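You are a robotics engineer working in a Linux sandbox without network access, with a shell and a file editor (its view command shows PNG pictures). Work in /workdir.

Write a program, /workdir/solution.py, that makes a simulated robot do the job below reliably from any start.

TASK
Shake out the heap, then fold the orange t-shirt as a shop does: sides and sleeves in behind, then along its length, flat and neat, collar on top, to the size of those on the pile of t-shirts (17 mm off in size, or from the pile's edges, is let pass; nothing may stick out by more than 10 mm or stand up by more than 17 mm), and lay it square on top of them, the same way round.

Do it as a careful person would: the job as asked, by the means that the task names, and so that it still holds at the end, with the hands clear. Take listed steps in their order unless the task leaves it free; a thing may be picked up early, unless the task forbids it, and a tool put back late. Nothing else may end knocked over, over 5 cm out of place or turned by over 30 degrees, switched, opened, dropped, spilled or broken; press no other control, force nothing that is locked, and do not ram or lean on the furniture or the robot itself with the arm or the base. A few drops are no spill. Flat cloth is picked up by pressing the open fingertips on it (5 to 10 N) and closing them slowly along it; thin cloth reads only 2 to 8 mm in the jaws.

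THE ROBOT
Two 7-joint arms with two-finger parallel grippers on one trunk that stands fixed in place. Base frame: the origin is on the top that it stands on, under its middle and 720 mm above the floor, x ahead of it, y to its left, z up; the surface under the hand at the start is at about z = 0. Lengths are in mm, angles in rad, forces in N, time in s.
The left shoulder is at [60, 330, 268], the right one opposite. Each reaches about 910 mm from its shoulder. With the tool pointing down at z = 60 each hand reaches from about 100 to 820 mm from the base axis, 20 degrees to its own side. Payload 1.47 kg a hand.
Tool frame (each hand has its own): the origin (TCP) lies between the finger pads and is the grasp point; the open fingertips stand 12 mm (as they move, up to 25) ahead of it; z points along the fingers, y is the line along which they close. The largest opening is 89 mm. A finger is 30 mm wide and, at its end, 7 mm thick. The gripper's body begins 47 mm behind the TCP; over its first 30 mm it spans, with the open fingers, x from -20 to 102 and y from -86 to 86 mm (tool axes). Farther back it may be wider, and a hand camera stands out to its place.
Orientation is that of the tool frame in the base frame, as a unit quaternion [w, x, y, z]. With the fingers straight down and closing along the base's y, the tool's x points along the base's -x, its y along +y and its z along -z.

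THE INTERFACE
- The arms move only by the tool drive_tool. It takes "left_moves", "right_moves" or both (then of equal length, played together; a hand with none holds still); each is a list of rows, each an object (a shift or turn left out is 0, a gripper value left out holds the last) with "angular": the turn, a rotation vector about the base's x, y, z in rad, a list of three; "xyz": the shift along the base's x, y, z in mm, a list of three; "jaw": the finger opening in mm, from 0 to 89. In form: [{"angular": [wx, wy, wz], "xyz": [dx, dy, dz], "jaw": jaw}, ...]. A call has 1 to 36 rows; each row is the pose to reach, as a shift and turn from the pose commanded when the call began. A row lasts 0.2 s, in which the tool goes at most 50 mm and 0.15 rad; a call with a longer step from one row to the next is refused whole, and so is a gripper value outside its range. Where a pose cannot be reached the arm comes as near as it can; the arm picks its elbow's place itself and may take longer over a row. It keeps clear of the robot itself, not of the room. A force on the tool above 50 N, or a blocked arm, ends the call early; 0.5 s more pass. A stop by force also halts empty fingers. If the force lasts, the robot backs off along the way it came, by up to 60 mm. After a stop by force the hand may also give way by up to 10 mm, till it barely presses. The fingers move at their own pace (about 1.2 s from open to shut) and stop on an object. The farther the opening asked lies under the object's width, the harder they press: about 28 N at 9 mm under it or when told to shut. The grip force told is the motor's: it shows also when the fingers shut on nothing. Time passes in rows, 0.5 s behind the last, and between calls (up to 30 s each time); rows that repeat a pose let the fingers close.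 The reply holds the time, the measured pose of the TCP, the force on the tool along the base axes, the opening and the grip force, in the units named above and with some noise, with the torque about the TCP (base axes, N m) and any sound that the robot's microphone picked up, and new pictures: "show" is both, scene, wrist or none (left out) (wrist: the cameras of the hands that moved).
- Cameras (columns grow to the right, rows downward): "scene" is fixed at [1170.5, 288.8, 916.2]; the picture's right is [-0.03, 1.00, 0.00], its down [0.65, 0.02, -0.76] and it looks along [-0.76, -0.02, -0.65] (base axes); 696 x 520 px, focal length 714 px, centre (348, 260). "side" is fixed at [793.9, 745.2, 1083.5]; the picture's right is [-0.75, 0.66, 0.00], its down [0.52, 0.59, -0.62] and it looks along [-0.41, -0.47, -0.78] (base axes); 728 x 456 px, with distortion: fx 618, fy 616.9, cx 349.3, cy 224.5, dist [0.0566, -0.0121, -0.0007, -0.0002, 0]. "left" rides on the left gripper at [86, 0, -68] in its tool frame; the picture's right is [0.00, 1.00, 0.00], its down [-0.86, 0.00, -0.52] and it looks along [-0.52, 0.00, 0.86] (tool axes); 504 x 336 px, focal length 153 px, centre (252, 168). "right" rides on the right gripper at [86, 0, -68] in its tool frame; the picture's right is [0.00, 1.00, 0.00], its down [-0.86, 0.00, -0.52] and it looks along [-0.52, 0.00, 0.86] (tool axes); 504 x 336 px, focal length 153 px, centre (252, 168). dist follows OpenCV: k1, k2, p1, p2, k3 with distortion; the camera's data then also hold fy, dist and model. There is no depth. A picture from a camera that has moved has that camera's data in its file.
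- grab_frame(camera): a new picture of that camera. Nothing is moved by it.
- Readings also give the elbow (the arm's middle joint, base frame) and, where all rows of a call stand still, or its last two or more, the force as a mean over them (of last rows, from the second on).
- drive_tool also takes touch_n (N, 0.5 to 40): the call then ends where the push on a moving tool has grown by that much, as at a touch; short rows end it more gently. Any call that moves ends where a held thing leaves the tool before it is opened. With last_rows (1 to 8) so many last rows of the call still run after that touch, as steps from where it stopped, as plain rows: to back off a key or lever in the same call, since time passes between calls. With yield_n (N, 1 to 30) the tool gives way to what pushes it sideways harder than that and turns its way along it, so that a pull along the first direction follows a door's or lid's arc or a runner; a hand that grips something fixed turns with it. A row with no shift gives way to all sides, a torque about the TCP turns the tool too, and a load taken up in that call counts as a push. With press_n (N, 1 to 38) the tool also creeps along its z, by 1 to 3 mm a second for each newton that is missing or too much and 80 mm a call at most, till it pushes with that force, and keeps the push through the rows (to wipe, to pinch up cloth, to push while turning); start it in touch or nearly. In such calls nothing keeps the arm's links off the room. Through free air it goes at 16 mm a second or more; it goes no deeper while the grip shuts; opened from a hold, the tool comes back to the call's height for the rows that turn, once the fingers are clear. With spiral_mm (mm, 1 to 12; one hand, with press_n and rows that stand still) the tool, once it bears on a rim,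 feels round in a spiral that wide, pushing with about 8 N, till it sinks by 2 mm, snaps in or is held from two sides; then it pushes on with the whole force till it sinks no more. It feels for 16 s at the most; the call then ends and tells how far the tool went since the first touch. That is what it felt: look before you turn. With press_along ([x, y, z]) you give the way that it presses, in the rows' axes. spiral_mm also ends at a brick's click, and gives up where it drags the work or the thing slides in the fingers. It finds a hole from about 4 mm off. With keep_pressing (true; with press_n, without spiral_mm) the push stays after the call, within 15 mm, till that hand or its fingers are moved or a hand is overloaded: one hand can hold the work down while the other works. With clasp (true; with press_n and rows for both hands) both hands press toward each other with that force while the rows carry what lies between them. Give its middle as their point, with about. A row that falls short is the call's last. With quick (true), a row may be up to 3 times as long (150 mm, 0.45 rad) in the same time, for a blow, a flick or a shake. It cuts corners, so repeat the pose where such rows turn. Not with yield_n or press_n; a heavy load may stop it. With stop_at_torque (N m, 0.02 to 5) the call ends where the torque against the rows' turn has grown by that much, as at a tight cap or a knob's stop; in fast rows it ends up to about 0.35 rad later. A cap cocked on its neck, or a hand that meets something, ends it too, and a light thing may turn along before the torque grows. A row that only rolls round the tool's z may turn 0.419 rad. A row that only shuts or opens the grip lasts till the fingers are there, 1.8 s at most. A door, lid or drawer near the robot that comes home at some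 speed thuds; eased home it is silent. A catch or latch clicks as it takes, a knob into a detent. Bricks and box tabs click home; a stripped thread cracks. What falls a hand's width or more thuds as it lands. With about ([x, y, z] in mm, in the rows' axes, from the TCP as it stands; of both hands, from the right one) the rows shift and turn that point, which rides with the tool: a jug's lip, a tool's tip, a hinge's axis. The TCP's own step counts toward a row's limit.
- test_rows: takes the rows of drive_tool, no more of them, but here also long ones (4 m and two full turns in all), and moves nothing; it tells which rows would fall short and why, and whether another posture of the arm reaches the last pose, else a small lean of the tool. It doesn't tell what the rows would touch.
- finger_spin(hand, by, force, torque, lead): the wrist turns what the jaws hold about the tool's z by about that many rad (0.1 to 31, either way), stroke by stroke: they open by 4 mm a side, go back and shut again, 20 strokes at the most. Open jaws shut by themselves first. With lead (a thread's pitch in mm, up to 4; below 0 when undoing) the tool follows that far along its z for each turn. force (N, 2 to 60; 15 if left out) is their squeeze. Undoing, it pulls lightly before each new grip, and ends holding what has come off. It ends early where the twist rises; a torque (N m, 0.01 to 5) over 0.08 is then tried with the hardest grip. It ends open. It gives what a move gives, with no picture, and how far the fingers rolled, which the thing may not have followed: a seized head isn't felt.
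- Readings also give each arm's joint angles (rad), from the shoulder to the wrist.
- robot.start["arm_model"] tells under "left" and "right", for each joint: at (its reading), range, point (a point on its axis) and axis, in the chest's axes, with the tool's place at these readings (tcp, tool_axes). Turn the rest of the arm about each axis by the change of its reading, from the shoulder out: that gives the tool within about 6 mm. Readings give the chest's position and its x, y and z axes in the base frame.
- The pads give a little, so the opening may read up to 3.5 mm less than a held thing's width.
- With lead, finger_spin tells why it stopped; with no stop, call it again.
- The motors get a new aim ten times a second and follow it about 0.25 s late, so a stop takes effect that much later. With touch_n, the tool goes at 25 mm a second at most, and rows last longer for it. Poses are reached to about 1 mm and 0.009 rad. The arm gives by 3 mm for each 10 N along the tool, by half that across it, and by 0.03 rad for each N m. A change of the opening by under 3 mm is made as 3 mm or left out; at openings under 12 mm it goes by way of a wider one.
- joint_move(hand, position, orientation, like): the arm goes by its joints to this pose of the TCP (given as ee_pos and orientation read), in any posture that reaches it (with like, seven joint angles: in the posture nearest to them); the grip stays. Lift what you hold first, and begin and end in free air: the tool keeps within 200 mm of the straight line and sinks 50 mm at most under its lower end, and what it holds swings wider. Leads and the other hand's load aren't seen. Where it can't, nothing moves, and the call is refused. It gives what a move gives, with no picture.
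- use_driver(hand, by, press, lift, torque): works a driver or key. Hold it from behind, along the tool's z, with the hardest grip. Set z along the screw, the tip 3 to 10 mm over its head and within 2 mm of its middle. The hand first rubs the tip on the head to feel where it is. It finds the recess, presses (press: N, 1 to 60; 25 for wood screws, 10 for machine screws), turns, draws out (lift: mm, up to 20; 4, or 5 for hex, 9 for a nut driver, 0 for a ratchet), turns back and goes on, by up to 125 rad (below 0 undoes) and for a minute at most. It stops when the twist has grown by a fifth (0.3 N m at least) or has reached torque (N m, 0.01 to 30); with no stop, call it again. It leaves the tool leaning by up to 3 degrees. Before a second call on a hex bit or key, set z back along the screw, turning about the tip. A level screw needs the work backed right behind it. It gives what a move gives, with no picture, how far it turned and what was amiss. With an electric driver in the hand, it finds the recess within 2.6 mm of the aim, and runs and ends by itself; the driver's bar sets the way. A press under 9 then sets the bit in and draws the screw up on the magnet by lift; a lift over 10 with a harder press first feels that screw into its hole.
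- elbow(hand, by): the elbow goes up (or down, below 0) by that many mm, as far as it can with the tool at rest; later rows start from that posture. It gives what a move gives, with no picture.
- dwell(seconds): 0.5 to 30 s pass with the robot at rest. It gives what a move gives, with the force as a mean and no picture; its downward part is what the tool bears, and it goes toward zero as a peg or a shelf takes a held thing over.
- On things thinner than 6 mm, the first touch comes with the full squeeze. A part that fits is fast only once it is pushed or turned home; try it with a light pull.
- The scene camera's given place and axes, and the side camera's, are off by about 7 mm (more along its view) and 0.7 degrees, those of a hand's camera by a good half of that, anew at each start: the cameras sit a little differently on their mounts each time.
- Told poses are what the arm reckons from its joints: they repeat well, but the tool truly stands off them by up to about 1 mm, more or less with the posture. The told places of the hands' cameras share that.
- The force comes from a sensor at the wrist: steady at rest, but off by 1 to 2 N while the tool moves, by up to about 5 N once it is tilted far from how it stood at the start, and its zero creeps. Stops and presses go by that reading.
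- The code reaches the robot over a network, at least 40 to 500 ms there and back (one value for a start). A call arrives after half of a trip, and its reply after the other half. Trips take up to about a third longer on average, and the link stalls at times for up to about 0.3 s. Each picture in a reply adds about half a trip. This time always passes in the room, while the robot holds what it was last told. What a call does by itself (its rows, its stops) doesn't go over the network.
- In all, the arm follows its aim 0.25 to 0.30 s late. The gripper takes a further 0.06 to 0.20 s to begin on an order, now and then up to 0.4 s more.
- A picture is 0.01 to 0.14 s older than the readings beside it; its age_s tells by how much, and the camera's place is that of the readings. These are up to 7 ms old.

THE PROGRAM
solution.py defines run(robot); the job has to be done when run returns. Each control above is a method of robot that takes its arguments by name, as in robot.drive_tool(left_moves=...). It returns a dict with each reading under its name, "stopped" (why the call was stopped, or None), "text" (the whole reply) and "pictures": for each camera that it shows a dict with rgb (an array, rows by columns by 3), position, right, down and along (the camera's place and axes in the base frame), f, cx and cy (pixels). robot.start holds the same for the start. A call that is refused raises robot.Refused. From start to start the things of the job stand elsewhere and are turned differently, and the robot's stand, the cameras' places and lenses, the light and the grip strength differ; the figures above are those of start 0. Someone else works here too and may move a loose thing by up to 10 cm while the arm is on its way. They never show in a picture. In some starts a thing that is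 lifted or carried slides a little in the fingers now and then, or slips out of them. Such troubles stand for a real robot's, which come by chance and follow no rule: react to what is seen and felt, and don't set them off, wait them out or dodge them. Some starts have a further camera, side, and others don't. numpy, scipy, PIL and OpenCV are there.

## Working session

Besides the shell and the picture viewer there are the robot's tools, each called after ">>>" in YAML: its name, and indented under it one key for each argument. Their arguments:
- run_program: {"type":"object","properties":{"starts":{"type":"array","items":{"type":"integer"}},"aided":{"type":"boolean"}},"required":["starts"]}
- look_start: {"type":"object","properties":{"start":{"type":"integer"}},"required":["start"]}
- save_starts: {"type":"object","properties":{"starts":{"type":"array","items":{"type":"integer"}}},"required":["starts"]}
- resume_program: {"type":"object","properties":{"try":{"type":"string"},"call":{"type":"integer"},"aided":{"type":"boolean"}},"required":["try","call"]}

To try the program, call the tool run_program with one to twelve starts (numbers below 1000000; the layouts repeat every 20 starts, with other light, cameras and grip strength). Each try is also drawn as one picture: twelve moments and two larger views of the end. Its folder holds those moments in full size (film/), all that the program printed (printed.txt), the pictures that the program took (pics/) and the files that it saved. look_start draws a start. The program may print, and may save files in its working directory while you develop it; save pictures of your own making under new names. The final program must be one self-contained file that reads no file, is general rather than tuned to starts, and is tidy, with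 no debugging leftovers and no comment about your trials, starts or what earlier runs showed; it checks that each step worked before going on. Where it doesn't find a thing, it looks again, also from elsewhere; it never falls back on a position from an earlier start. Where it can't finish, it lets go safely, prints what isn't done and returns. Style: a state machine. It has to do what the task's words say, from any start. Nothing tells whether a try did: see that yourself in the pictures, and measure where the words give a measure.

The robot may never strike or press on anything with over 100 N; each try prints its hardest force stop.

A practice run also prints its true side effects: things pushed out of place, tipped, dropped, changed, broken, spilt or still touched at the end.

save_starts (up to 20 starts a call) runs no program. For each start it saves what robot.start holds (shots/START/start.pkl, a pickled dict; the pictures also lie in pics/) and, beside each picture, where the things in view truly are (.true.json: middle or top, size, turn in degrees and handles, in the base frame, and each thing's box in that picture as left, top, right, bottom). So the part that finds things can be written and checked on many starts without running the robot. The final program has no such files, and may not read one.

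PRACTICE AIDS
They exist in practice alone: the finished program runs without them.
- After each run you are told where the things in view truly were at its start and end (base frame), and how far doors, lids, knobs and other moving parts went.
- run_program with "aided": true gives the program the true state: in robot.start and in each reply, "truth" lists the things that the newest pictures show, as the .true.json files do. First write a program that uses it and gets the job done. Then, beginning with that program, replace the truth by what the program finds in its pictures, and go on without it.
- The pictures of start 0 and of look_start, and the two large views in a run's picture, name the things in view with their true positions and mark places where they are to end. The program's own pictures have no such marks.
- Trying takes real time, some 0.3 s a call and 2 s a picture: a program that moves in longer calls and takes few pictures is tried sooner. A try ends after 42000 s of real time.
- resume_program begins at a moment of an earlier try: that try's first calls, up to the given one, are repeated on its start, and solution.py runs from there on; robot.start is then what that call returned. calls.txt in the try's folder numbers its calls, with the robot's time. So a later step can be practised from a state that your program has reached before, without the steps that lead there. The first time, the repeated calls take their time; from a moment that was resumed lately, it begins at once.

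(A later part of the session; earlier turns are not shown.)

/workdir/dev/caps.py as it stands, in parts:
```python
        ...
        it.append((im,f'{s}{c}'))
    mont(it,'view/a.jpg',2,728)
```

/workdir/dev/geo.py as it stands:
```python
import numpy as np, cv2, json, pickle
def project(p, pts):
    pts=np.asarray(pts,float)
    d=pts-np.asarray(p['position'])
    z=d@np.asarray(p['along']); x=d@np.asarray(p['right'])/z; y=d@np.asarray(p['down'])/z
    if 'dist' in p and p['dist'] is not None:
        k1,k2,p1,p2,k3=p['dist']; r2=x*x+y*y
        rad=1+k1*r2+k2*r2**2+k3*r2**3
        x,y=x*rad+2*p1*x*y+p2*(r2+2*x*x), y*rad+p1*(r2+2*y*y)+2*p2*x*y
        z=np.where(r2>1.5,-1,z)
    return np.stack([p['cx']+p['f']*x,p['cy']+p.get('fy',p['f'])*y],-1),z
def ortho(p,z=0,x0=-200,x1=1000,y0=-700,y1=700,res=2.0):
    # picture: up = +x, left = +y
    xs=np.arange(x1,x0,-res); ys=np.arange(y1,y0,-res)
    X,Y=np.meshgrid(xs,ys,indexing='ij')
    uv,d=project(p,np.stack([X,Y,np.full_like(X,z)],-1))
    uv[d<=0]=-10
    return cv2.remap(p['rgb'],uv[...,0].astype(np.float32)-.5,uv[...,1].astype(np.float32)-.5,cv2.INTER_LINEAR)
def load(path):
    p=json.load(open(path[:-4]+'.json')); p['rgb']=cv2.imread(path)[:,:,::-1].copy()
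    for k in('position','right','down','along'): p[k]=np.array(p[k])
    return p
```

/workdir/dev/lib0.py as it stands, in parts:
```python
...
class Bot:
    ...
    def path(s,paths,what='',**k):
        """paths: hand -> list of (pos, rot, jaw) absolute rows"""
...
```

```bash
cd /workdir; cat > /tmp/o.py <<'E'
import sys; sys.path.insert(0,'dev')
from geo import *
import glob
ims=[]
for s in (1,2,5,6,7,8,9,10,11,12,22,27):
    f=sorted(glob.glob(f'runs/005_start{s}/pics/*_scene.png'))[-1]
    p=load(f); im=ortho(p,0,-100,900,-500,600,2.4)[:,:,::-1].copy(); cv2.putText(im,str(s),(5,20),0,.7,(255,255,255),2); ims.append(im)
cv2.imwrite('view/a.jpg',np.vstack([np.hstack(ims[i:i+4]) for i in (0,4,8)]))
E
python3 /tmp/o.py; cat dev/e2.py; cat dev/layouts.py | head -40; python3 -c "
import json
L=json.load(open('dev/layouts.json'))
for k,v in L.items(): print(k,v)"
```

```text
def inward(p,c,d):
    v=np.array(c[:2])-np.array(p[:2]); v/=np.linalg.norm(v); return np.array(p[:2])+v*d,np.arctan2(v[1],v[0])
def sleeves(b,s,t):
    c=np.array(t['centre']); oc=np.array(t['own_corners']); far,nearp=oc[2],oc[3]
    big=s%20 in(2,7)
    jaw={2:36,22:50,7:36,27:24,1:36,10:50,8:24,12:60}[s]
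    pf,af=inward(far,c,14); pn,an=inward(nearp,c,14)
    unwind(b,((pf[0]-30,pf[1]+30,280),0),((pn[0]-100,pn[1]-200,280),.5))
    truth(b,'left'); truth(b,'right')
    yl=near(af+np.pi/2,az('left',pf)); yr=near(an+np.pi/2,az('right',pn)-(1.2 if not big else 0))
    if big: Rr=down(az('right',pn),.3)
    else: Rr=down(yr)
    b.go(left=((pf[0],pf[1]+60,300),down(yl)),right=((pn[0]-20,pn[1]-50,170),Rr))
    pinch(b,{'right':(pn,Rr)},jaw)
    b.go(right=[((pn[0]-20,pn[1]-40,90),None),((pn[0]-60,pn[1]-120,160),None)],left=((pf[0],pf[1],170),None))
    t=truth(b,'left'); far=np.array(t['own_corners'][2]); pf,af=inward(far,t['centre'],14)
    pinch(b,{'left':(pf,down(yl))},jaw)
    X=350 if big else 400; Y=0 if big else 100
    b.go(left=[((pf[0]-20,pf[1],220),None),((X,Y+170,540),down(0,.3))],right=[((pn[0]-60,pn[1]-120,220),None),((X,Y-170,540),down(0,.3))])
    truth(b,'left')
    b.go(step=5,touch_n=3,left=((X,Y+330,540),None),right=((X,Y-330,540),None))
    truth(b,'left'); truth(b,'side')
    half=(b.pos('left')[1]-b.pos('right')[1])/2-10
    b.go(left=((X,Y+half,540),None),right=((X,Y-half,540),None))
    if s in(2,1,7,8): shake(b,HANDS,[0,0,-110],3)
    else: shake(b,HANDS,[120,0,0],2,2)
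    for cam in('left','right','scene','side'): truth(b,cam)
    t=truth(b,'left'); low=min(p[2] for p in t['own_corners']); L=540-low
    if big:
        x0,x1=(530,530-L) if s in(2,7) else (90,90+L)
    else: x0,x1=(130,130+L) if s in (1,8) else (560,560-L)
    x1=max(x1,150)
    P=lambda x,z,tl:dict(left=((x,Y+half,z),down(0,tl)),right=((x,Y-half,z),down(0,tl)))
    a,c2=P(x0,L+20,.15),P(x1,40,0)
    b.go(**a)
    b.go(step=35,**c2)
    b.jaw(left=40,right=40)
    b.go(left=[((x1,Y+half,150),None),((420,Y+130,450),down(0))],right=[((x1,Y-half,150),None),((420,Y-130,450),down(0))])
    for cam in('left','right','scene','side'): truth(b,cam)
def hang(b,s,t):
    c=np.array(t['centre']); oc=np.array(t['own_corners'])
    p,a=inward(oc[{5:0,6:3,9:2,11:0}[s]],c,14)
    unwind(b,((p[0],p[1]+30,280),0),((300,-300,380),.5))
    truth(b,'left')
    yl=near(a+np.pi/2,az('left',p))
    b.go(left=((p[0],p[1],160),down(yl)))
    pinch(b,{'left':(p,down(yl))},40)
    H=np.array([450,100,740.])
    for h,o,H in(('left','right',np.array([450,100,740.])),('right','left',np.array([450,0,740.]))):
        ao=az(o,H); V=H[:2]-330*np.array([np.cos(ao),np.sin(ao)])
        p=b.pos(h)
        b.go(**{h:[((p[0],p[1],max(p[2],250)),None),(H,down(az(h,H),1.1))],o:((V[0],V[1],560),down(ao,1.45))})
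        truth(b,o)
        shake(b,[h],[0,0,-110],3)
        b.drive('wait',**{h+'_moves':[{}]*4})
        truth(b,'scene'); truth(b,'side')
        t=truth(b,o); oc=np.array(t['own_corners']); low=oc[np.argmin(oc[:,2])]
        R=down(az(o,low),.9); z=R.as_matrix()[:,2]; g=low+[0,0,14]
        b.go(**{o:(g-z*90,R,70)})
        t=truth(b,o); low=np.array(t['own_corners'])[np.argmin(oc[:,2])]; g=low+[0,0,14]
        b.go(step=30,**{o:(g,R,70)})
        truth(b,o)
        b.jaw(**{o:0})
        if h=='left':
            b.jaw(left=60)
            b.go(left=((330,330,600),down(0,1.1)))
    b.go(left=((420,300,470),down(0,.4)),right=((420,-200,470),down(0,.4)))
    b.go(step=5,touch_n=3,left=((420,400,470),None),right=((420,-300,470),None))
    shake(b,HANDS,[0,0,-60],2)
    for cam in('left','right','scene','side'): truth(b,cam)
def run(robot):
    b=Bot(robot); s=start_no()
    t=thing(robot.start['truth'],'orange')
    (hang if s in(5,6,9,11) else sleeves)(b,s,t)
import sys; sys.path.insert(0,'dev')
from geo import *; import glob
from scipy.optimize import minimize
res=4.
xs=np.arange(1000,-200,-res); ys=np.arange(700,-700,-res); X,Y=np.meshgrid(xs,ys,indexing='ij')
out={}
for s in range(20):
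    d=pickle.load(open(f'shots/{s}/start.pkl','rb')); G=np.zeros(X.shape); F=np.zeros(X.shape)
    for c,p in d['pictures'].items():
        o=ortho(p,0,res=res).astype(float); r,g,b=o[...,0],o[...,1],o[...,2]
        w=2 if c in('left','right') else 1
        G+=w*((g>r*1.12)&(g>b*1.02)&(g>25)); F+=w*((r>g*1.15)&(r>25))
    th={t['name']:t for f in glob.glob(f'shots/{s}/pics/*.true.json') for t in json.load(open(f))['things']}
    h=th['orange t-shirt']['centre']
    F[np.hypot(X-h[0],Y-h[1])<150]=0
    S=G-F; best=None
    def cost(v):
        c,sn=np.cos(v[2]),np.sin(v[2]); u=(X-v[0])*c+(Y-v[1])*sn; w=-(X-v[0])*sn+(Y-v[1])*c
        m=np.clip(np.minimum(np.minimum(-u,-w),w+800)/8+.5,0,1)
        return -(m*S).sum()
    a0={0:0,3:0,2:0,7:0,13:-np.pi/2}.get(s,-np.pi/4); c,sn=np.cos(a0),np.sin(a0)
    v0=[h[0]+c*170-sn*110,h[1]+sn*170+c*110,a0]
    r=minimize(cost,v0,method='Nelder-Mead',options=dict(initial_simplex=np.array(v0)+np.vstack([np.zeros(3),np.diag([30,30,.05])]),xatol=.01,fatol=1))
    y=th['folded yellow t-shirt']; g=th['folded grey t-shirt']
    out[s]=dict(corner=np.round(r.x[:2]).tolist(),ang=round(float(r.x[2]),4),pile=y['centre'][:2],pyaw=y['yaw'],grey=g['centre'][:2],gyaw=g['yaw'],heap=h[:2],own=th['orange t-shirt']['own_corners'],neck=th['orange t-shirt']['neck'])
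    v=r.x; c,sn=np.cos(v[2]),np.sin(v[2]); T=lambda p:(round((p[0]-v[0])*c+(p[1]-v[1])*sn),round(-(p[0]-v[0])*sn+(p[1]-v[1])*c))
    print(s,out[s]['corner'],round(np.degrees(v[2]),1),'pile',T(y['centre']),round(y['yaw']-np.degrees(v[2])),'heap',T(h),'L',T((60,330)),'R',T((60,-330)),'post',T((0,0)),[(k[:10],T(t['centre'])) for k,t in th.items() if 'towel' in k or 'stamp' in k])
json.dump(out,open('dev/layouts.json','w'))
0 {'corner': [607.0, 417.0], 'ang': 0.0095, 'pile': [435.0, -16.0], 'pyaw': -2.0, 'grey': [445.0, -5.0], 'gyaw': -5.0, 'heap': [413.0, 303.0], 'own': [[420.0, 224.0, 1.0], [410.0, 296.0, 1.0], [511.0, 355.0, 1.0], [338.0, 246.0, 1.0]], 'neck': [434.0, 387.0, 5.0]}
1 {'corner': [725.0, -1.0], 'ang': -0.7962, 'pile': [268.0, -135.0], 'pyaw': -57.0, 'grey': [282.0, -138.0], 'gyaw': -59.0, 'heap': [534.0, 1.0], 'own': [[481.0, -58.0, 1.0], [526.0, -1.0, 1.0], [638.0, -34.0, 1.0], [440.0, 16.0, 1.0]], 'neck': [609.0, 44.0, 5.0]}
2 {'corner': [819.0, 416.0], 'ang': -0.0109, 'pile': [664.0, 16.0], 'pyaw': 2.0, 'grey': [670.0, 26.0], 'gyaw': -1.0, 'heap': [658.0, 272.0], 'own': [[683.0, 196.0, 1.0], [656.0, 264.0, 1.0], [741.0, 345.0, 1.0], [598.0, 199.0, 1.0]], 'neck': [658.0, 359.0, 5.0]}
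3 {'corner': [608.0, 412.0], 'ang': 0.0, 'pile': [405.0, 4.0], 'pyaw': 0.0, 'grey': [414.0, 14.0], 'gyaw': -2.0, 'heap': [400.0, 286.0], 'own': [[406.0, 207.0, 1.0], [396.0, 279.0, 1.0], [497.0, 338.0, 1.0], [324.0, 229.0, 1.0]], 'neck': [420.0, 370.0, 5.0]}
4 {'corner': [650.0, 69.0], 'ang': -0.7908, 'pile': [220.0, -87.0], 'pyaw': -24.0, 'grey': [231.0, -79.0], 'gyaw': -26.0, 'heap': [443.0, 93.0], 'own': [[381.0, 44.0, 1.0], [436.0, 92.0, 1.0], [541.0, 41.0, 1.0], [354.0, 125.0, 1.0]], 'neck': [525.0, 123.0, 5.0]}
5 {'corner': [795.0, -64.0], 'ang': -0.7915, 'pile': [368.0, -212.0], 'pyaw': -37.0, 'grey': [378.0, -204.0], 'gyaw': -39.0, 'heap': [548.0, -10.0], 'own': [[510.0, -79.0, 1.0], [542.0, -13.0, 1.0], [658.0, -20.0, 1.0], [454.0, -15.0, 1.0]], 'neck': [612.0, 49.0, 5.0]}
6 {'corner': [648.0, 3.0], 'ang': -0.7848, 'pile': [244.0, -190.0], 'pyaw': -53.0, 'grey': [261.0, -194.0], 'gyaw': -55.0, 'heap': [412.0, 58.0], 'own': [[366.0, -7.0, 1.0], [405.0, 55.0, 1.0], [520.0, 35.0, 1.0], [317.0, 62.0, 1.0]], 'neck': [482.0, 109.0, 5.0]}
7 {'corner': [812.0, 408.0], 'ang': 0.0, 'pile': [612.0, 12.0], 'pyaw': 20.0, 'grey': [614.0, 25.0], 'gyaw': 18.0, 'heap': [668.0, 273.0], 'own': [[681.0, 195.0, 1.0], [666.0, 266.0, 1.0], [761.0, 333.0, 1.0], [598.0, 210.0, 1.0]], 'neck': [682.0, 359.0, 5.0]}
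8 {'corner': [720.0, -2.0], 'ang': -0.7854, 'pile': [276.0, -172.0], 'pyaw': -12.0, 'grey': [287.0, -167.0], 'gyaw': -15.0, 'heap': [519.0, 0.0], 'own': [[472.0, -64.0, 1.0], [512.0, -3.0, 1.0], [627.0, -25.0, 1.0], [425.0, 7.0, 1.0]], 'neck': [590.0, 50.0, 5.0]}
9 {'corner': [728.0, 1.0], 'ang': -0.7916, 'pile': [270.0, -174.0], 'pyaw': -50.0, 'grey': [286.0, -177.0], 'gyaw': -53.0, 'heap': [485.0, 63.0], 'own': [[427.0, 9.0, 1.0], [477.0, 62.0, 1.0], [587.0, 20.0, 1.0], [393.0, 86.0, 1.0]], 'neck': [563.0, 101.0, 5.0]}
10 {'corner': [726.0, 5.0], 'ang': -0.7846, 'pile': [287.0, -195.0], 'pyaw': -47.0, 'grey': [302.0, -196.0], 'gyaw': -50.0, 'heap': [516.0, 28.0], 'own': [[466.0, -34.0, 1.0], [508.0, 26.0, 1.0], [622.0, -1.0, 1.0], [421.0, 39.0, 1.0]], 'neck': [588.0, 75.0, 5.0]}
11 {'corner': [723.0, 3.0], 'ang': -0.7886, 'pile': [269.0, -192.0], 'pyaw': -74.0, 'grey': [277.0, -194.0], 'gyaw': -76.0, 'heap': [450.0, 73.0], 'own': [[392.0, 19.0, 1.0], [443.0, 71.0, 1.0], [551.0, 27.0, 1.0], [359.0, 98.0, 1.0]], 'neck': [530.0, 108.0, 5.0]}
12 {'corner': [724.0, 2.0], 'ang': -0.7854, 'pile': [278.0, -159.0], 'pyaw': -68.0, 'grey': [285.0, -160.0], 'gyaw': -71.0, 'heap': [526.0, -9.0], 'own': [[477.0, -72.0, 1.0], [519.0, -12.0, 1.0], [633.0, -38.0, 1.0], [432.0, 1.0, 1.0]], 'neck': [599.0, 38.0, 5.0]}
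13 {'corner': [664.0, -465.0], 'ang': -1.5744, 'pile': [268.0, -253.0], 'pyaw': -87.0, 'grey': [281.0, -259.0], 'gyaw': -89.0, 'heap': [532.0, -255.0], 'own': [[454.0, -270.0, 1.0], [525.0, -253.0, 1.0], [593.0, -347.0, 1.0], [468.0, -186.0, 1.0]], 'neck': [618.0, -268.0, 5.0]}
14 {'corner': [650.0, -0.0], 'ang': -0.7919, 'pile': [225.0, -164.0], 'pyaw': -39.0, 'grey': [237.0, -157.0], 'gyaw': -42.0, 'heap': [459.0, 12.0], 'own': [[392.0, -29.0, 1.0], [452.0, 12.0, 1.0], [550.0, -51.0, 1.0], [374.0, 54.0, 1.0]], 'neck': [544.0, 32.0, 5.0]}
15 {'corner': [726.0, -0.0], 'ang': -0.7856, 'pile': [302.0, -214.0], 'pyaw': -45.0, 'grey': [315.0, -213.0], 'gyaw': -47.0, 'heap': [445.0, 65.0], 'own': [[399.0, 1.0, 1.0], [438.0, 62.0, 1.0], [553.0, 42.0, 1.0], [351.0, 71.0, 1.0]], 'neck': [515.0, 117.0, 5.0]}
16 {'corner': [728.0, 2.0], 'ang': -0.7854, 'pile': [265.0, -213.0], 'pyaw': -35.0, 'grey': [274.0, -203.0], 'gyaw': -38.0, 'heap': [543.0, 19.0], 'own': [[492.0, -42.0, 1.0], [536.0, 17.0, 1.0], [649.0, -12.0, 1.0], [449.0, 32.0, 1.0]], 'neck': [617.0, 65.0, 5.0]}
17 {'corner': [652.0, 2.0], 'ang': -0.7854, 'pile': [200.0, -139.0], 'pyaw': -28.0, 'grey': [210.0, -129.0], 'gyaw': -31.0, 'heap': [447.0, 31.0], 'own': [[400.0, -33.0, 1.0], [440.0, 28.0, 1.0], [555.0, 5.0, 1.0], [353.0, 38.0, 1.0]], 'neck': [519.0, 81.0, 5.0]}
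18 {'corner': [794.0, -64.0], 'ang': -0.7854, 'pile': [382.0, -213.0], 'pyaw': -40.0, 'grey': [394.0, -206.0], 'gyaw': -42.0, 'heap': [595.0, -60.0], 'own': [[553.0, -128.0, 1.0], [588.0, -64.0, 1.0], [704.0, -76.0, 1.0], [501.0, -61.0, 1.0]], 'neck': [662.0, -4.0, 5.0]}
19 {'corner': [792.0, -66.0], 'ang': -0.7854, 'pile': [318.0, -224.0], 'pyaw': -51.0, 'grey': [334.0, -228.0], 'gyaw': -53.0, 'heap': [581.0, -48.0], 'own': [[517.0, -95.0, 1.0], [573.0, -49.0, 1.0], [676.0, -103.0, 1.0], [492.0, -14.0, 1.0]], 'neck': [663.0, -21.0, 5.0]}
```

View /workdir/view/a.jpg

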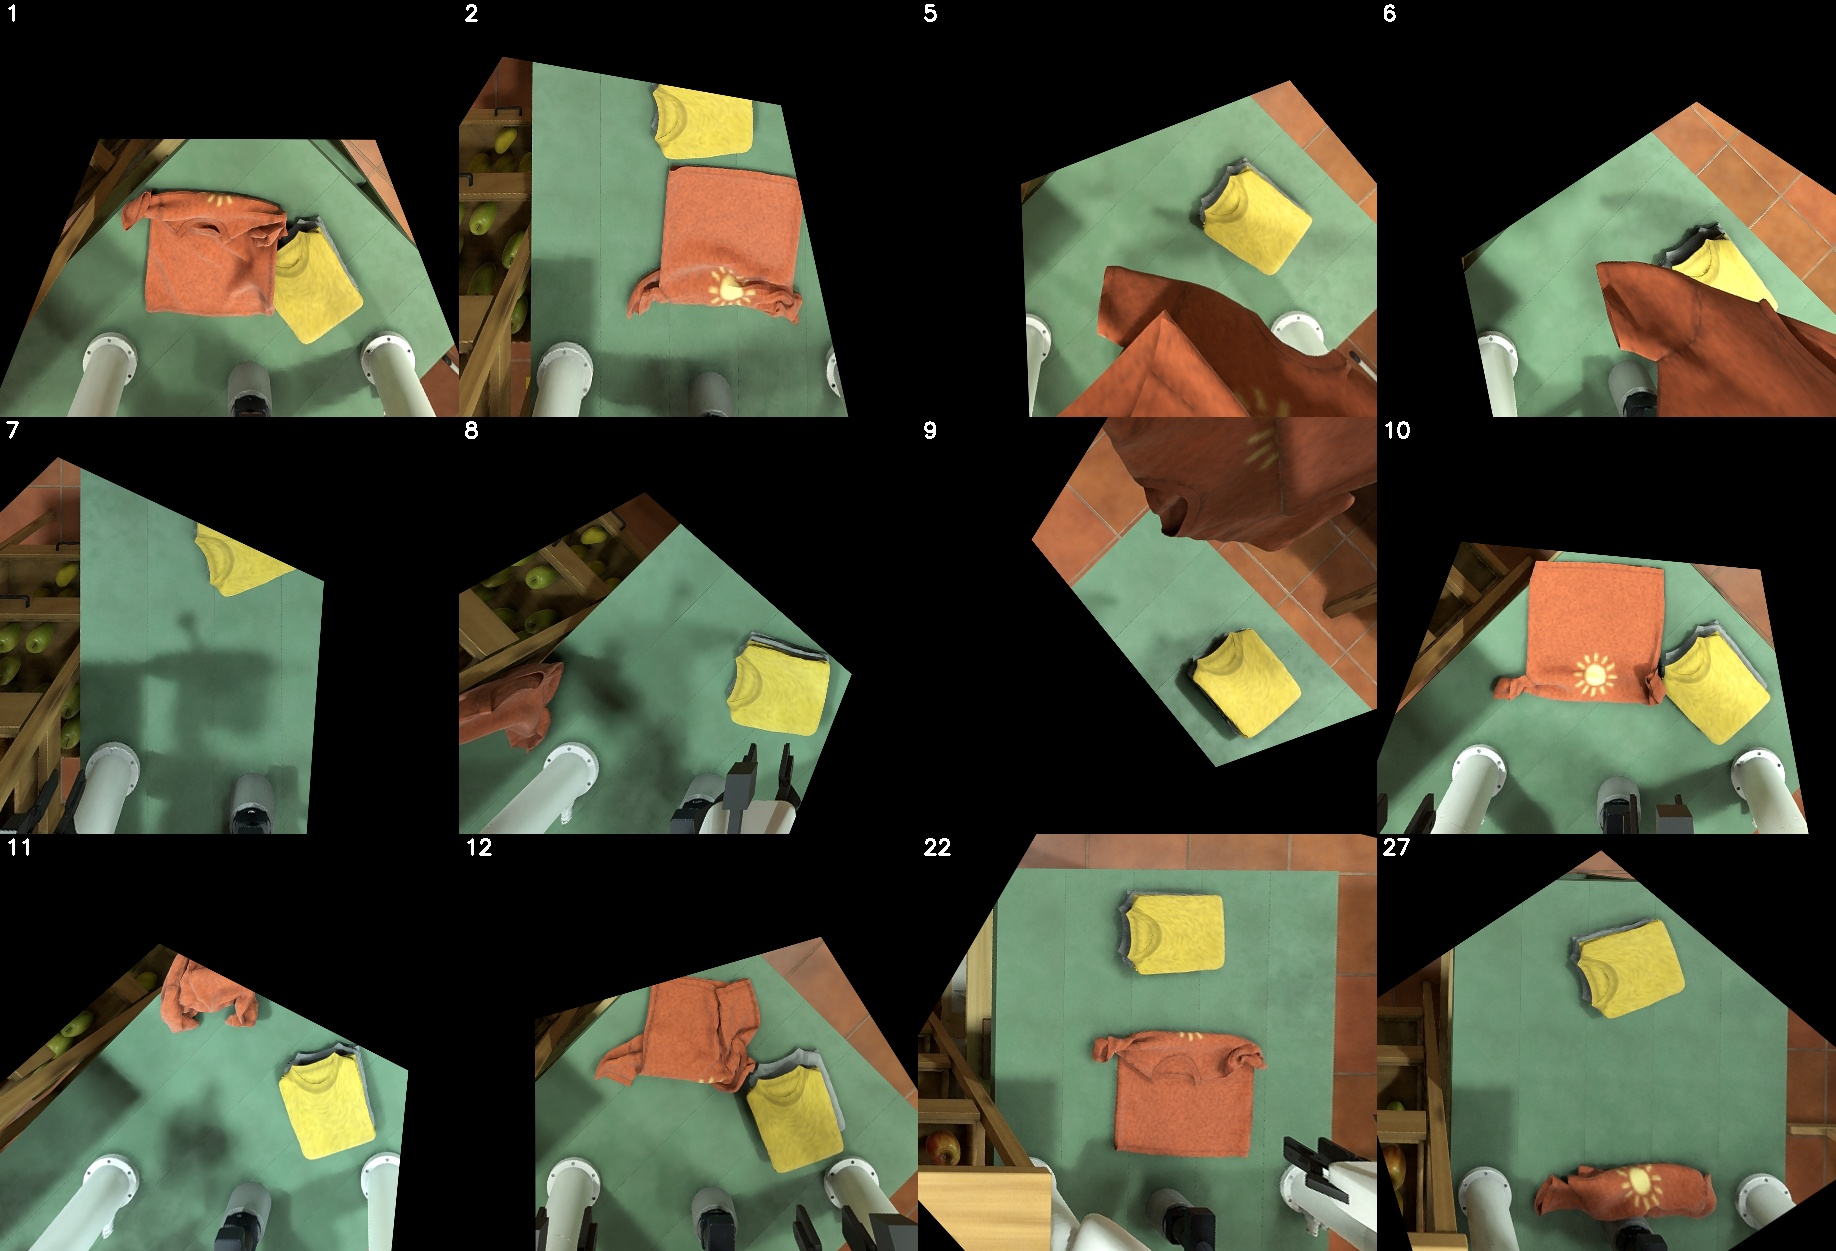

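```bash
cd /workdir; python3 dev/showlog.py 006_start2 9 62 | cut -c1-220; cat runs/005_start2/calls.txt | cut -c1-200; cat runs/005_start2/printed.txt | cut -c1-260 | head -60
```

```text
9 drive 9  t=16.5(+3.3) l[430.1,169.9,450.2] w88.8 F[0.3,-0.3,-0.3] r[430.5,-170.1,451.3] w88.8 F[0.2,0.0,-0.4]
10 drive 10  t=19.5(+3.0) l[379.5,120.3,50.3] w88.8 F[0.0,-0.1,-0.1] r[379.3,-119.3,49.5] w88.8 F[0.0,-0.1,-0.5]
11 drive 1  t=20.4(+0.9) l[380.9,119.9,33.9] w88.8 F[0.2,-0.3,-0.1] r[380.6,-120.2,34.4] w88.8 F[0.3,-0.1,-0.3]
12 drive 1  t=21.4(+1.0) l[380.7,119.9,34.0] w88.8 F[-0.07,-0.17,0.02] r[380.6,-120.2,34.6] w88.8 F[0.23,-0.18,-0.26]
13 drive 13 {'touch_n': 3} t=24.6(+3.2) l[380.4,119.4,12.3] w88.8 F[-0.1,-0.1,0.4] STOP stopped in row 13 (left hand): the force on the tool changed by as much as was asked; the 
14 drive 2  t=25.7(+1.1) l[380.4,119.4,12.3] w88.8 F[0.04,-0.18,0.54]
15 drive 13 {'touch_n': 3} t=29.0(+3.3) r[380.7,-120.2,12.6] w88.8 F[0.4,-0.2,0.5] STOP stopped in row 13 (right hand): the force on the tool changed by as much as was asked; the
16 drive 2  t=30.2(+1.2) r[380.7,-120.2,12.6] w88.8 F[0.38,-0.18,0.27]
17 drive 1  t=31.7(+1.5) l[380.2,120.5,34.5] w59.9 F[-0.3,-0.2,-0.1] r[379.4,-119.8,34.2] w59.9 F[0.3,0.2,-0.5]
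18 drive 1  t=32.6(+0.9) l[380.1,120.4,34.4] w59.9 F[-0.04,-0.33,-0.16] r[379.3,-119.9,34.1] w59.9 F[0.27,0.01,-0.49]
19 drive 13 {'touch_n': 3} t=35.1(+2.5) l[380.2,119.9,21.4] w59.9 F[0.1,-0.6,0.3] STOP stopped in row 9 (left hand): the force on the tool changed by as much as was asked; the c
20 drive 2  t=36.2(+1.1) l[380.2,119.9,21.4] w59.9 F[0.07,-0.43,0.3]
21 drive 13 {'touch_n': 3} t=38.6(+2.4) r[379.3,-120.3,21.2] w59.9 F[0.0,0.0,0.7] STOP stopped in row 9 (right hand): the force on the tool changed by as much as was asked; the 
22 drive 2  t=39.7(+1.1) r[379.3,-120.3,21.2] w59.9 F[0.33,0.2,0.53]
23 drive 1  t=41.2(+1.5) l[380.0,120.0,33.7] w40.0 F[0.2,-0.3,-0.4] r[380.3,-119.4,33.6] w40.0 F[0.2,-0.1,-0.6]
24 drive 1  t=42.2(+1.0) l[380.0,120.1,33.7] w40.0 F[0.01,-0.24,-0.23] r[380.3,-119.5,33.5] w40.0 F[0.3,0.08,-0.51]
25 drive 13 {'touch_n': 3} t=44.3(+2.1) l[380.4,120.3,24.3] w40.0 F[-0.1,-0.3,0.1] STOP stopped in row 7 (left hand): the force on the tool changed by as much as was asked; the c
26 drive 2  t=45.4(+1.1) l[380.4,120.3,24.3] w40.0 F[-0.01,-0.29,0.16]
27 drive 13 {'touch_n': 3} t=47.5(+2.1) r[380.1,-119.3,24.4] w40.0 F[0.0,-0.1,0.3] STOP stopped in row 7 (right hand): the force on the tool changed by as much as was asked; the 
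28 drive 2  t=48.6(+1.1) r[380.1,-119.3,24.4] w40.0 F[-0.07,-0.04,0.14]
29 drive 1  t=50.1(+1.5) l[380.1,119.6,34.0] w20.0 F[0.0,-0.2,-0.2] r[379.6,-119.8,33.4] w20.0 F[0.3,-0.1,-0.3]
30 drive 1  t=51.1(+1.0) l[380.1,119.6,34.0] w20.0 F[0.07,-0.33,-0.31] r[379.5,-119.8,33.3] w20.0 F[0.33,0.02,-0.43]
31 drive 13 {'touch_n': 3} t=53.0(+1.9) l[379.8,119.8,25.6] w20.0 F[0.0,-0.5,0.0] STOP stopped in row 6 (left hand): the force on the tool changed by as much as was asked; the c
32 drive 2  t=54.1(+1.1) l[379.8,120.0,25.6] w20.0 F[-0.07,-0.34,0.07]
33 drive 13 {'touch_n': 3} t=56.0(+1.9) r[379.4,-119.8,25.3] w20.0 F[0.4,-0.4,0.4] STOP stopped in row 6 (right hand): the force on the tool changed by as much as was asked; the 
34 drive 2  t=57.1(+1.1) r[379.4,-119.9,25.3] w20.0 F[0.24,-0.28,0.24]
35 drive 1  t=58.6(+1.5) l[379.4,119.9,33.8] w0.0 F[0.1,-0.3,-0.2] r[380.2,-120.0,33.8] w0.0 F[0.4,0.7,-0.4]
36 drive 1  t=59.6(+1.0) l[379.3,119.9,33.7] w0.0 F[0.03,-0.22,-0.14] r[380.2,-120.0,33.7] w0.0 F[0.33,0.36,-0.55]
37 drive 13 {'touch_n': 3} t=61.6(+2.0) l[380.0,119.9,24.7] w0.0 F[0.2,-0.3,0.1] STOP stopped in row 7 (left hand): the force on the tool changed by as much as was asked; the c
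38 drive 2  t=62.7(+1.1) l[379.9,119.9,24.7] w0.0 F[0.12,-0.34,0.01]
39 drive 13 {'touch_n': 3} t=64.8(+2.1) r[379.9,-119.6,24.7] w0.0 F[0.1,0.0,0.3] STOP stopped in row 7 (right hand): the force on the tool changed by as much as was asked; the 
40 drive 2  t=65.9(+1.1) r[379.9,-119.6,24.7] w0.0 F[0.01,0.28,0.08]
41 drive 1  t=66.8(+0.9) l[380.0,120.2,29.6] w40.0 F[0.1,0.1,-0.2]
42 drive 3 {'press_n': 7} t=68.8(+2.0) l[379.8,119.9,24.8] w0.0 F[-0.46,-0.13,1.49]
43 drive 1  t=70.3(+1.5) l[379.8,120.1,28.9] w40.0 F[0.0,-0.2,-0.2]
44 drive 5 {'press_n': 7} t=74.0(+3.7) l[380.1,120.0,24.6] w0.0 F[-1.11,0.14,6.2]
45 drive 1  t=75.5(+1.5) l[380.0,120.1,28.4] w40.0 F[-0.1,-0.3,-0.5]
46 drive 7  t=83.5(+8.0) l[380.1,119.6,24.7] w0.0 F[-0.2,-0.8,5.2]
47 drive 1  t=85.0(+1.5) l[379.6,121.1,28.3] w40.0 F[0.0,-0.3,-0.2]
48 drive 7  t=88.1(+3.1) l[379.6,121.3,57.7] w0.0 F[0.2,-0.2,-0.4] STOP stopped in row 7 (left hand): the held thing left the tool; the commanded pose is now the 
49 drive 3  t=89.6(+1.5) l[380.1,119.9,120.5] w40.0 F[0.0,0.0,-0.1] r[379.8,-120.0,120.0] w40.0 F[0.5,-0.2,-0.5]
50 drive 1  t=90.5(+0.9) l[380.4,99.6,120.2] w40.0 F[0.0,-0.1,-0.1] r[379.9,-100.3,119.9] w40.0 F[0.5,0.5,0.0]
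51 drive 1  t=91.5(+1.0) l[379.5,80.5,119.9] w40.0 F[0.1,0.2,-0.3] r[380.8,-79.7,120.0] w40.0 F[0.5,0.3,0.2]
52 drive 1  t=92.5(+1.0) l[381.2,67.7,116.7] w37.4 F[-1.4,19.0,0.7] r[380.9,-68.8,116.3] w37.4 F[1.7,-18.8,-1.2]
53 drive 1  t=93.5(+1.0) l[384.6,66.7,112.9] w39.2 F[-0.2,5.1,-0.2] r[382.9,-69.2,112.7] w39.2 F[0.6,-4.9,0.0] STOP stopped in row 1 (left hand): the arm was blocked (hand on the other arm); the commanded p
54 drive 2  t=94.6(+1.1) l[387.4,65.8,108.3] w39.2 F[0.1,5.5,0.3] r[384.6,-69.2,108.1] w39.2 F[0.6,-5.1,-0.3] STOP stopped in row 2 (left hand): the arm was blocked (hand on the other arm); the commanded p | left hand ou
55 drive 12  t=97.8(+3.2) l[378.6,148.2,121.1] w40.0 F[0.1,-0.1,0.1] r[379.4,-147.9,121.3] w40.0 F[0.2,0.3,-0.3]
56 drive 1  t=98.8(+1.0) l[380.6,119.7,119.8] w40.0 F[0.1,0.3,-0.2] r[379.9,-120.3,119.7] w40.0 F[-0.3,0.1,-0.6]
57 drive 1  t=99.7(+0.9) l[380.6,105.8,118.2] w40.0 F[0.1,14.2,-0.7] r[381.2,-105.4,118.4] w40.0 F[0.7,-13.7,0.0]
58 drive 1  t=100.9(+1.2) l[385.9,99.8,114.2] w40.0 F[-0.7,0.0,-0.7] r[385.0,-99.5,114.8] w40.0 F[0.5,0.1,0.0] STOP stopped in row 1 (right hand): the force on the tool passed its limit at 57 N (the reading
59 drive 1  t=102.0(+1.1) l[387.6,94.4,111.6] w40.0 F[-0.5,-0.4,-0.2] r[386.7,-95.8,111.7] w40.0 F[-0.3,0.2,-0.4] STOP stopped in row 1 (left hand): the force on the tool passed its limit at 66 N (the readings
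60 drive 2  t=103.2(+1.2) l[378.9,151.3,120.3] w40.0 F[-0.3,0.0,-0.6] r[380.0,-151.5,120.1] w40.0 F[0.5,0.2,-0.2]
61 drive 22  t=108.3(+5.1) l[380.5,150.4,119.9] w40.0 F[-0.1,-0.2,-0.5] r[380.6,-150.1,120.3] w40.0 F[0.2,0.4,0.1]
62 drive 2  t=109.4(+1.1) l[379.9,79.5,120.2] w40.0 F[0.1,0.0,0.1] r[380.1,-79.2,120.0] w40.0 F[0.1,0.1,0.0]
1 5.6 s drive_tool
2 5.8 s grab_frame
3 6.1 s grab_frame
4 8.3 s drive_tool
5 10.2 s drive_tool
6 18.4 s drive_tool
7 20.9 s drive_tool
8 21.1 s grab_frame
9 22.9 s drive_tool
10 31.0 s drive_tool
11 35.0 s drive_tool
12 35.1 s grab_frame
13 37.3 s drive_tool
14 37.5 s grab_frame
15 37.8 s grab_frame
16 38.9 s drive_tool
17 41.7 s drive_tool
18 41.9 s grab_frame
19 42.2 s grab_frame
20 42.5 s grab_frame
21 42.8 s grab_frame
22 43.1 s grab_frame
23 46.3 s drive_tool
24 50.0 s drive_tool
25 52.6 s drive_tool
26 55.7 s drive_tool
27 55.9 s grab_frame
28 56.2 s grab_frame
29 56.5 s grab_frame
30 56.8 s grab_frame
cwd /workdir/runs/005_start2
[1 t=5.6 real=23] go stop=None l:[701, 366, 280] w88.8 F[-0.2, -0.1, 0.1] q[-0.2, 0.7, 0.4, 1.0, -0.2, 1.5, 0.0] r:[507, 10, 280] w88.8 F[0.3, -0.1, -0.4] q[0.6, 0.3, 0.1, 1.5, -0.0, 1.3, 0.2]
[2] snap left [([[683.0, 196.0, 1.0], [656.0, 264.0, 1.0], [741.0, 345.0, 1.0], [598.0, 199.0, 1.0]], [658.0, 359.0, 5.0], 0.21, 111.0)]
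[3] snap right [([[683.0, 196.0, 1.0], [656.0, 264.0, 1.0], [741.0, 345.0, 1.0], [598.0, 199.0, 1.0]], [658.0, 359.0, 5.0], 0.21, 111.0)]
[4 t=8.3 real=36] go stop=None l:[723, 388, 295] w88.8 F[-0.1, -0.3, 0.1] q[-0.1, 1.0, 0.4, 0.3, -0.3, 1.8, -0.7] r:[575, 138, 185] w88.8 F[0.0, 0.2, -0.1] q[0.7, 0.6, 0.1, 1.4, -0.1, 0.9, 0.0]
[5 t=10.2 real=67] go stop=None l:[723, 388, 295] w88.8 F[-0.2, -0.3, -0.2] q[-0.1, 1.0, 0.4, 0.3, -0.3, 1.8, -0.7] r:[602, 205, 34] w35.5 F[0.5, 0.6, -0.5] q[0.7, 1.1, 0.1, 1.0, -0.1, 0.7, 0.1]
[6 t=18.4 real=583] pinch stop=None l:[723, 388, 295] w88.8 F[0.0, -0.4, 0.0] q[-0.1, 1.0, 0.4, 0.3, -0.3, 1.8, -0.7] r:[607, 208, 32] w5.9 F[1.0, -0.2, 6.6] q[0.7, 1.1, 0.1, 1.0, -0.1, 0.7, 0.1]
right joints allow a turn about the tool's z of: [3.316, -3.316]
[7 t=20.9 real=695] go stop=None l:[730, 336, 170] w88.8 F[0.0, -0.1, 0.1] q[-0.2, 0.8, 0.4, 1.1, -0.3, 1.3, -0.5] r:[544, 89, 153] w4.4 F[0.2, 1.1, -0.4] q[0.6, 0.4, 0.2, 1.8, -0.1, 0.6, -0.0]
[8] snap left [([[704.0, 183.0, 2.0], [635.0, 206.0, 1.0], [630.0, 321.0, 1.0], [539.0, 85.0, 129.0]], [570.0, 205.0, 2.0], 0.23, 141.0)]
[9 t=22.9 real=781] go stop=None l:[627, 307, 32] w35.5 F[-0.1, -0.3, 0.0] q[-0.4, 0.6, 0.5, 1.8, -0.4, 0.8, -0.6] r:[544, 89, 152] w4.4 F[0.2, 0.3, -0.9] q[0.6, 0.5, 0.2, 1.8, -0.1, 0.6, -0.0]
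[10 t=31.0 real=1126] pinch stop=None l:[628, 306, 28] w5.9 F[-0.5, -2.0, 6.6] q[-0.4, 0.7, 0.5, 1.8, -0.4, 0.8, -0.6] r:[544, 89, 152] w4.4 F[0.4, 0.3, -0.7] q[0.6, 0.5, 0.2, 1.8, -0.1, 0.6, -0.0]
left joints allow a turn about the tool's z of: [2.793, -4.363]
[11 t=35.0 real=1296] go stop=None l:[348, 171, 535] w3.3 F[-0.1, -0.5, -0.4] q[-0.5, -0.7, 0.5, 1.7, 0.3, 1.8, 0.1] r:[350, -170, 540] w4.1 F[0.1, 0.7, -0.2] q[0.4, -0.5, 0.1, 1.6, -0.1, 1.7, 0.5]
[12] snap left [([[340.0, -194.0, 242.0], [355.0, 106.0, 228.0], [345.0, 173.0, 508.0], [342.0, -170.0, 517.0]], [377.0, -7.0, 411.0], 0.16, 531.0)]
[13 t=37.3 real=1378] go stop=stopped in row 7 (right hand): the force on the tool changed by as much as was asked; the commanded pose now lies on the row's line, as far along as the tool got l:[348, 192, 536] w3.3 F[0.1, -2.6, -0.7] q[-0.5, -0.7, 0.5, 1.7, 0.
[14] snap left [([[365.0, -178.0, 242.0], [396.0, 116.0, 247.0], [345.0, 193.0, 508.0], [342.0, -191.0, 516.0]], [375.0, -12.0, 427.0], 0.14, 532.0)]
[15] snap side [([[365.0, -178.0, 242.0], [394.0, 116.0, 247.0], [345.0, 193.0, 508.0], [342.0, -191.0, 516.0]], [375.0, -12.0, 427.0], 0.14, 532.0)]
[16 t=38.9 real=1434] go stop=None l:[350, 182, 539] w3.3 F[-0.4, -1.0, -0.7] q[-0.5, -0.7, 0.5, 1.7, 0.3, 1.8, 0.1] r:[351, -183, 540] w4.1 F[0.2, 1.0, -0.5] q[0.4, -0.5, 0.1, 1.7, -0.1, 1.7, 0.5]
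[17 t=41.7 real=1534] shake stop=None l:[350, 182, 540] w3.3 F[-0.2, -0.7, -0.8] q[-0.5, -0.7, 0.5, 1.7, 0.3, 1.8, 0.1] r:[351, -182, 539] w4.1 F[-0.2, 1.5, -0.4] q[0.4, -0.5, 0.1, 1.7, -0.1, 1.7, 0.5]
[18] snap left [([[361.0, -185.0, 239.0], [397.0, 114.0, 235.0], [346.0, 184.0, 512.0], [344.0, -182.0, 516.0]], [375.0, -10.0, 417.0], 0.14, 536.0)]
[19] snap right [([[363.0, -186.0, 239.0], [398.0, 114.0, 235.0], [346.0, 184.0, 512.0], [344.0, -182.0, 516.0]], [376.0, -10.0, 417.0], 0.13, 536.0)]
[20] snap scene [([[362.0, -186.0, 239.0], [397.0, 114.0, 235.0], [346.0, 184.0, 512.0], [344.0, -182.0, 516.0]], [376.0, -10.0, 417.0], 0.13, 536.0)]
[21] snap side [([[362.0, -186.0, 239.0], [398.0, 114.0, 235.0], [346.0, 184.0, 512.0], [344.0, -182.0, 516.0]], [376.0, -10.0, 417.0], 0.13, 536.0)]
[22] snap left [([[362.0, -186.0, 239.0], [397.0, 114.0, 235.0], [346.0, 184.0, 512.0], [344.0, -182.0, 516.0]], [376.0, -10.0, 417.0], 0.13, 536.0)]
[23 t=46.3 real=1697] go stop=None l:[530, 181, 325] w3.3 F[-0.1, -1.1, -0.5] q[-0.7, -0.1, 1.0, 1.9, 0.1, 1.2, 0.3] r:[530, -182, 328] w4.1 F[0.6, 1.2, -0.1] q[0.3, -0.1, -0.0, 1.9, -0.0, 1.2, 0.3]
[24 t=50.0 real=1810] go stop=None l:[225, 182, 40] w3.3 F[0.0, -0.7, -0.2] q[0.3, -0.5, 0.6, 3.1, 0.6, 0.5, 0.4] r:[225, -181, 41] w4.1 F[1.4, 0.5, 1.9] q[0.6, -0.5, 0.2, 3.1, 0.2, 0.5, 0.6]
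[25 t=52.6 real=1874] jaw stop=None l:[225, 182, 40] w40.3 F[0.1, 0.1, 0.0] q[0.3, -0.5, 0.6, 3.1, 0.6, 0.5, 0.4] r:[225, -181, 39] w40.0 F[0.1, -0.1, 0.6] q[0.6, -0.4, 0.2, 3.1, 0.2, 0.5, 0.6]
[26 t=55.7 real=1902] go stop=None l:[420, 130, 450] w40.3 F[-0.1, -0.1, -0.4] q[0.0, -0.2, 0.4, 1.6, 0.1, 1.7, 0.5] r:[420, -130, 450] w40.0 F[0.4, 0.1, -0.6] q[0.5, -0.1, 0.0, 1.5, 0.0, 1.7, 0.5]
[27] snap left [([[484.0, -217.0, 2.0], [521.0, 89.0, 13.0], [214.0, 187.0, 7.0], [197.0, -182.0, 14.0]], [329.0, -23.0, 9.0], 0.66, 35.0)]
[28] snap right [([[484.0, -217.0, 2.0], [521.0, 89.0, 13.0], [214.0, 187.0, 7.0], [197.0, -182.0, 14.0]], [329.0, -23.0, 9.0], 0.66, 35.0)]
[29] snap scene [([[484.0, -217.0, 2.0], [521.0, 89.0, 13.0], [214.0, 187.0, 7.0], [197.0, -182.0, 14.0]], [329.0, -23.0, 9.0], 0.66, 35.0)]
[30] snap side [([[484.0, -217.0, 2.0], [521.0, 89.0, 13.0], [214.0, 187.0, 7.0], [197.0, -182.0, 14.0]], [329.0, -23.0, 9.0], 0.66, 35.0)]
```

```bash
cd /workdir; time python3 /tmp/p.py 1 2 0
```

```text
1 o [499.  52.] ang 162 tot -34 hard 6 soft 16 | lay -9 side -1 10 seq -1 28 hp [-54. -54. -13.] t 10
1 o [499.  37.] ang 162 tot -39 hard 12 soft 13 | lay -13 side -1 22 seq -1 32 hp [-54. -54. -13.] t 10
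2 o [335. 220.] ang 270 tot -33 hard 0 soft 0 | lay 8 side 14 8 seq 14 40 hp [-33. -44. -78.] t 8
2 o [305. 310.] ang 270 tot -33 hard 0 soft 0 | lay -1 side -1 -10 seq -1 -9 hp [-33. -76. -77.] t 8
0 o [230. 175.] ang 270 tot -25 hard 0 soft 13 | lay -5 side 14 -19 seq 14 2 hp [-12. -12. -45.] t 9
0 o [230. 160.] ang 270 tot -25 hard 0 soft 13 | lay -12 side -0 -19 seq -0 13 hp [-14.  -9. -36.] t 9
real	0m27.887s
user	0m20.004s
sys	0m7.946s
```

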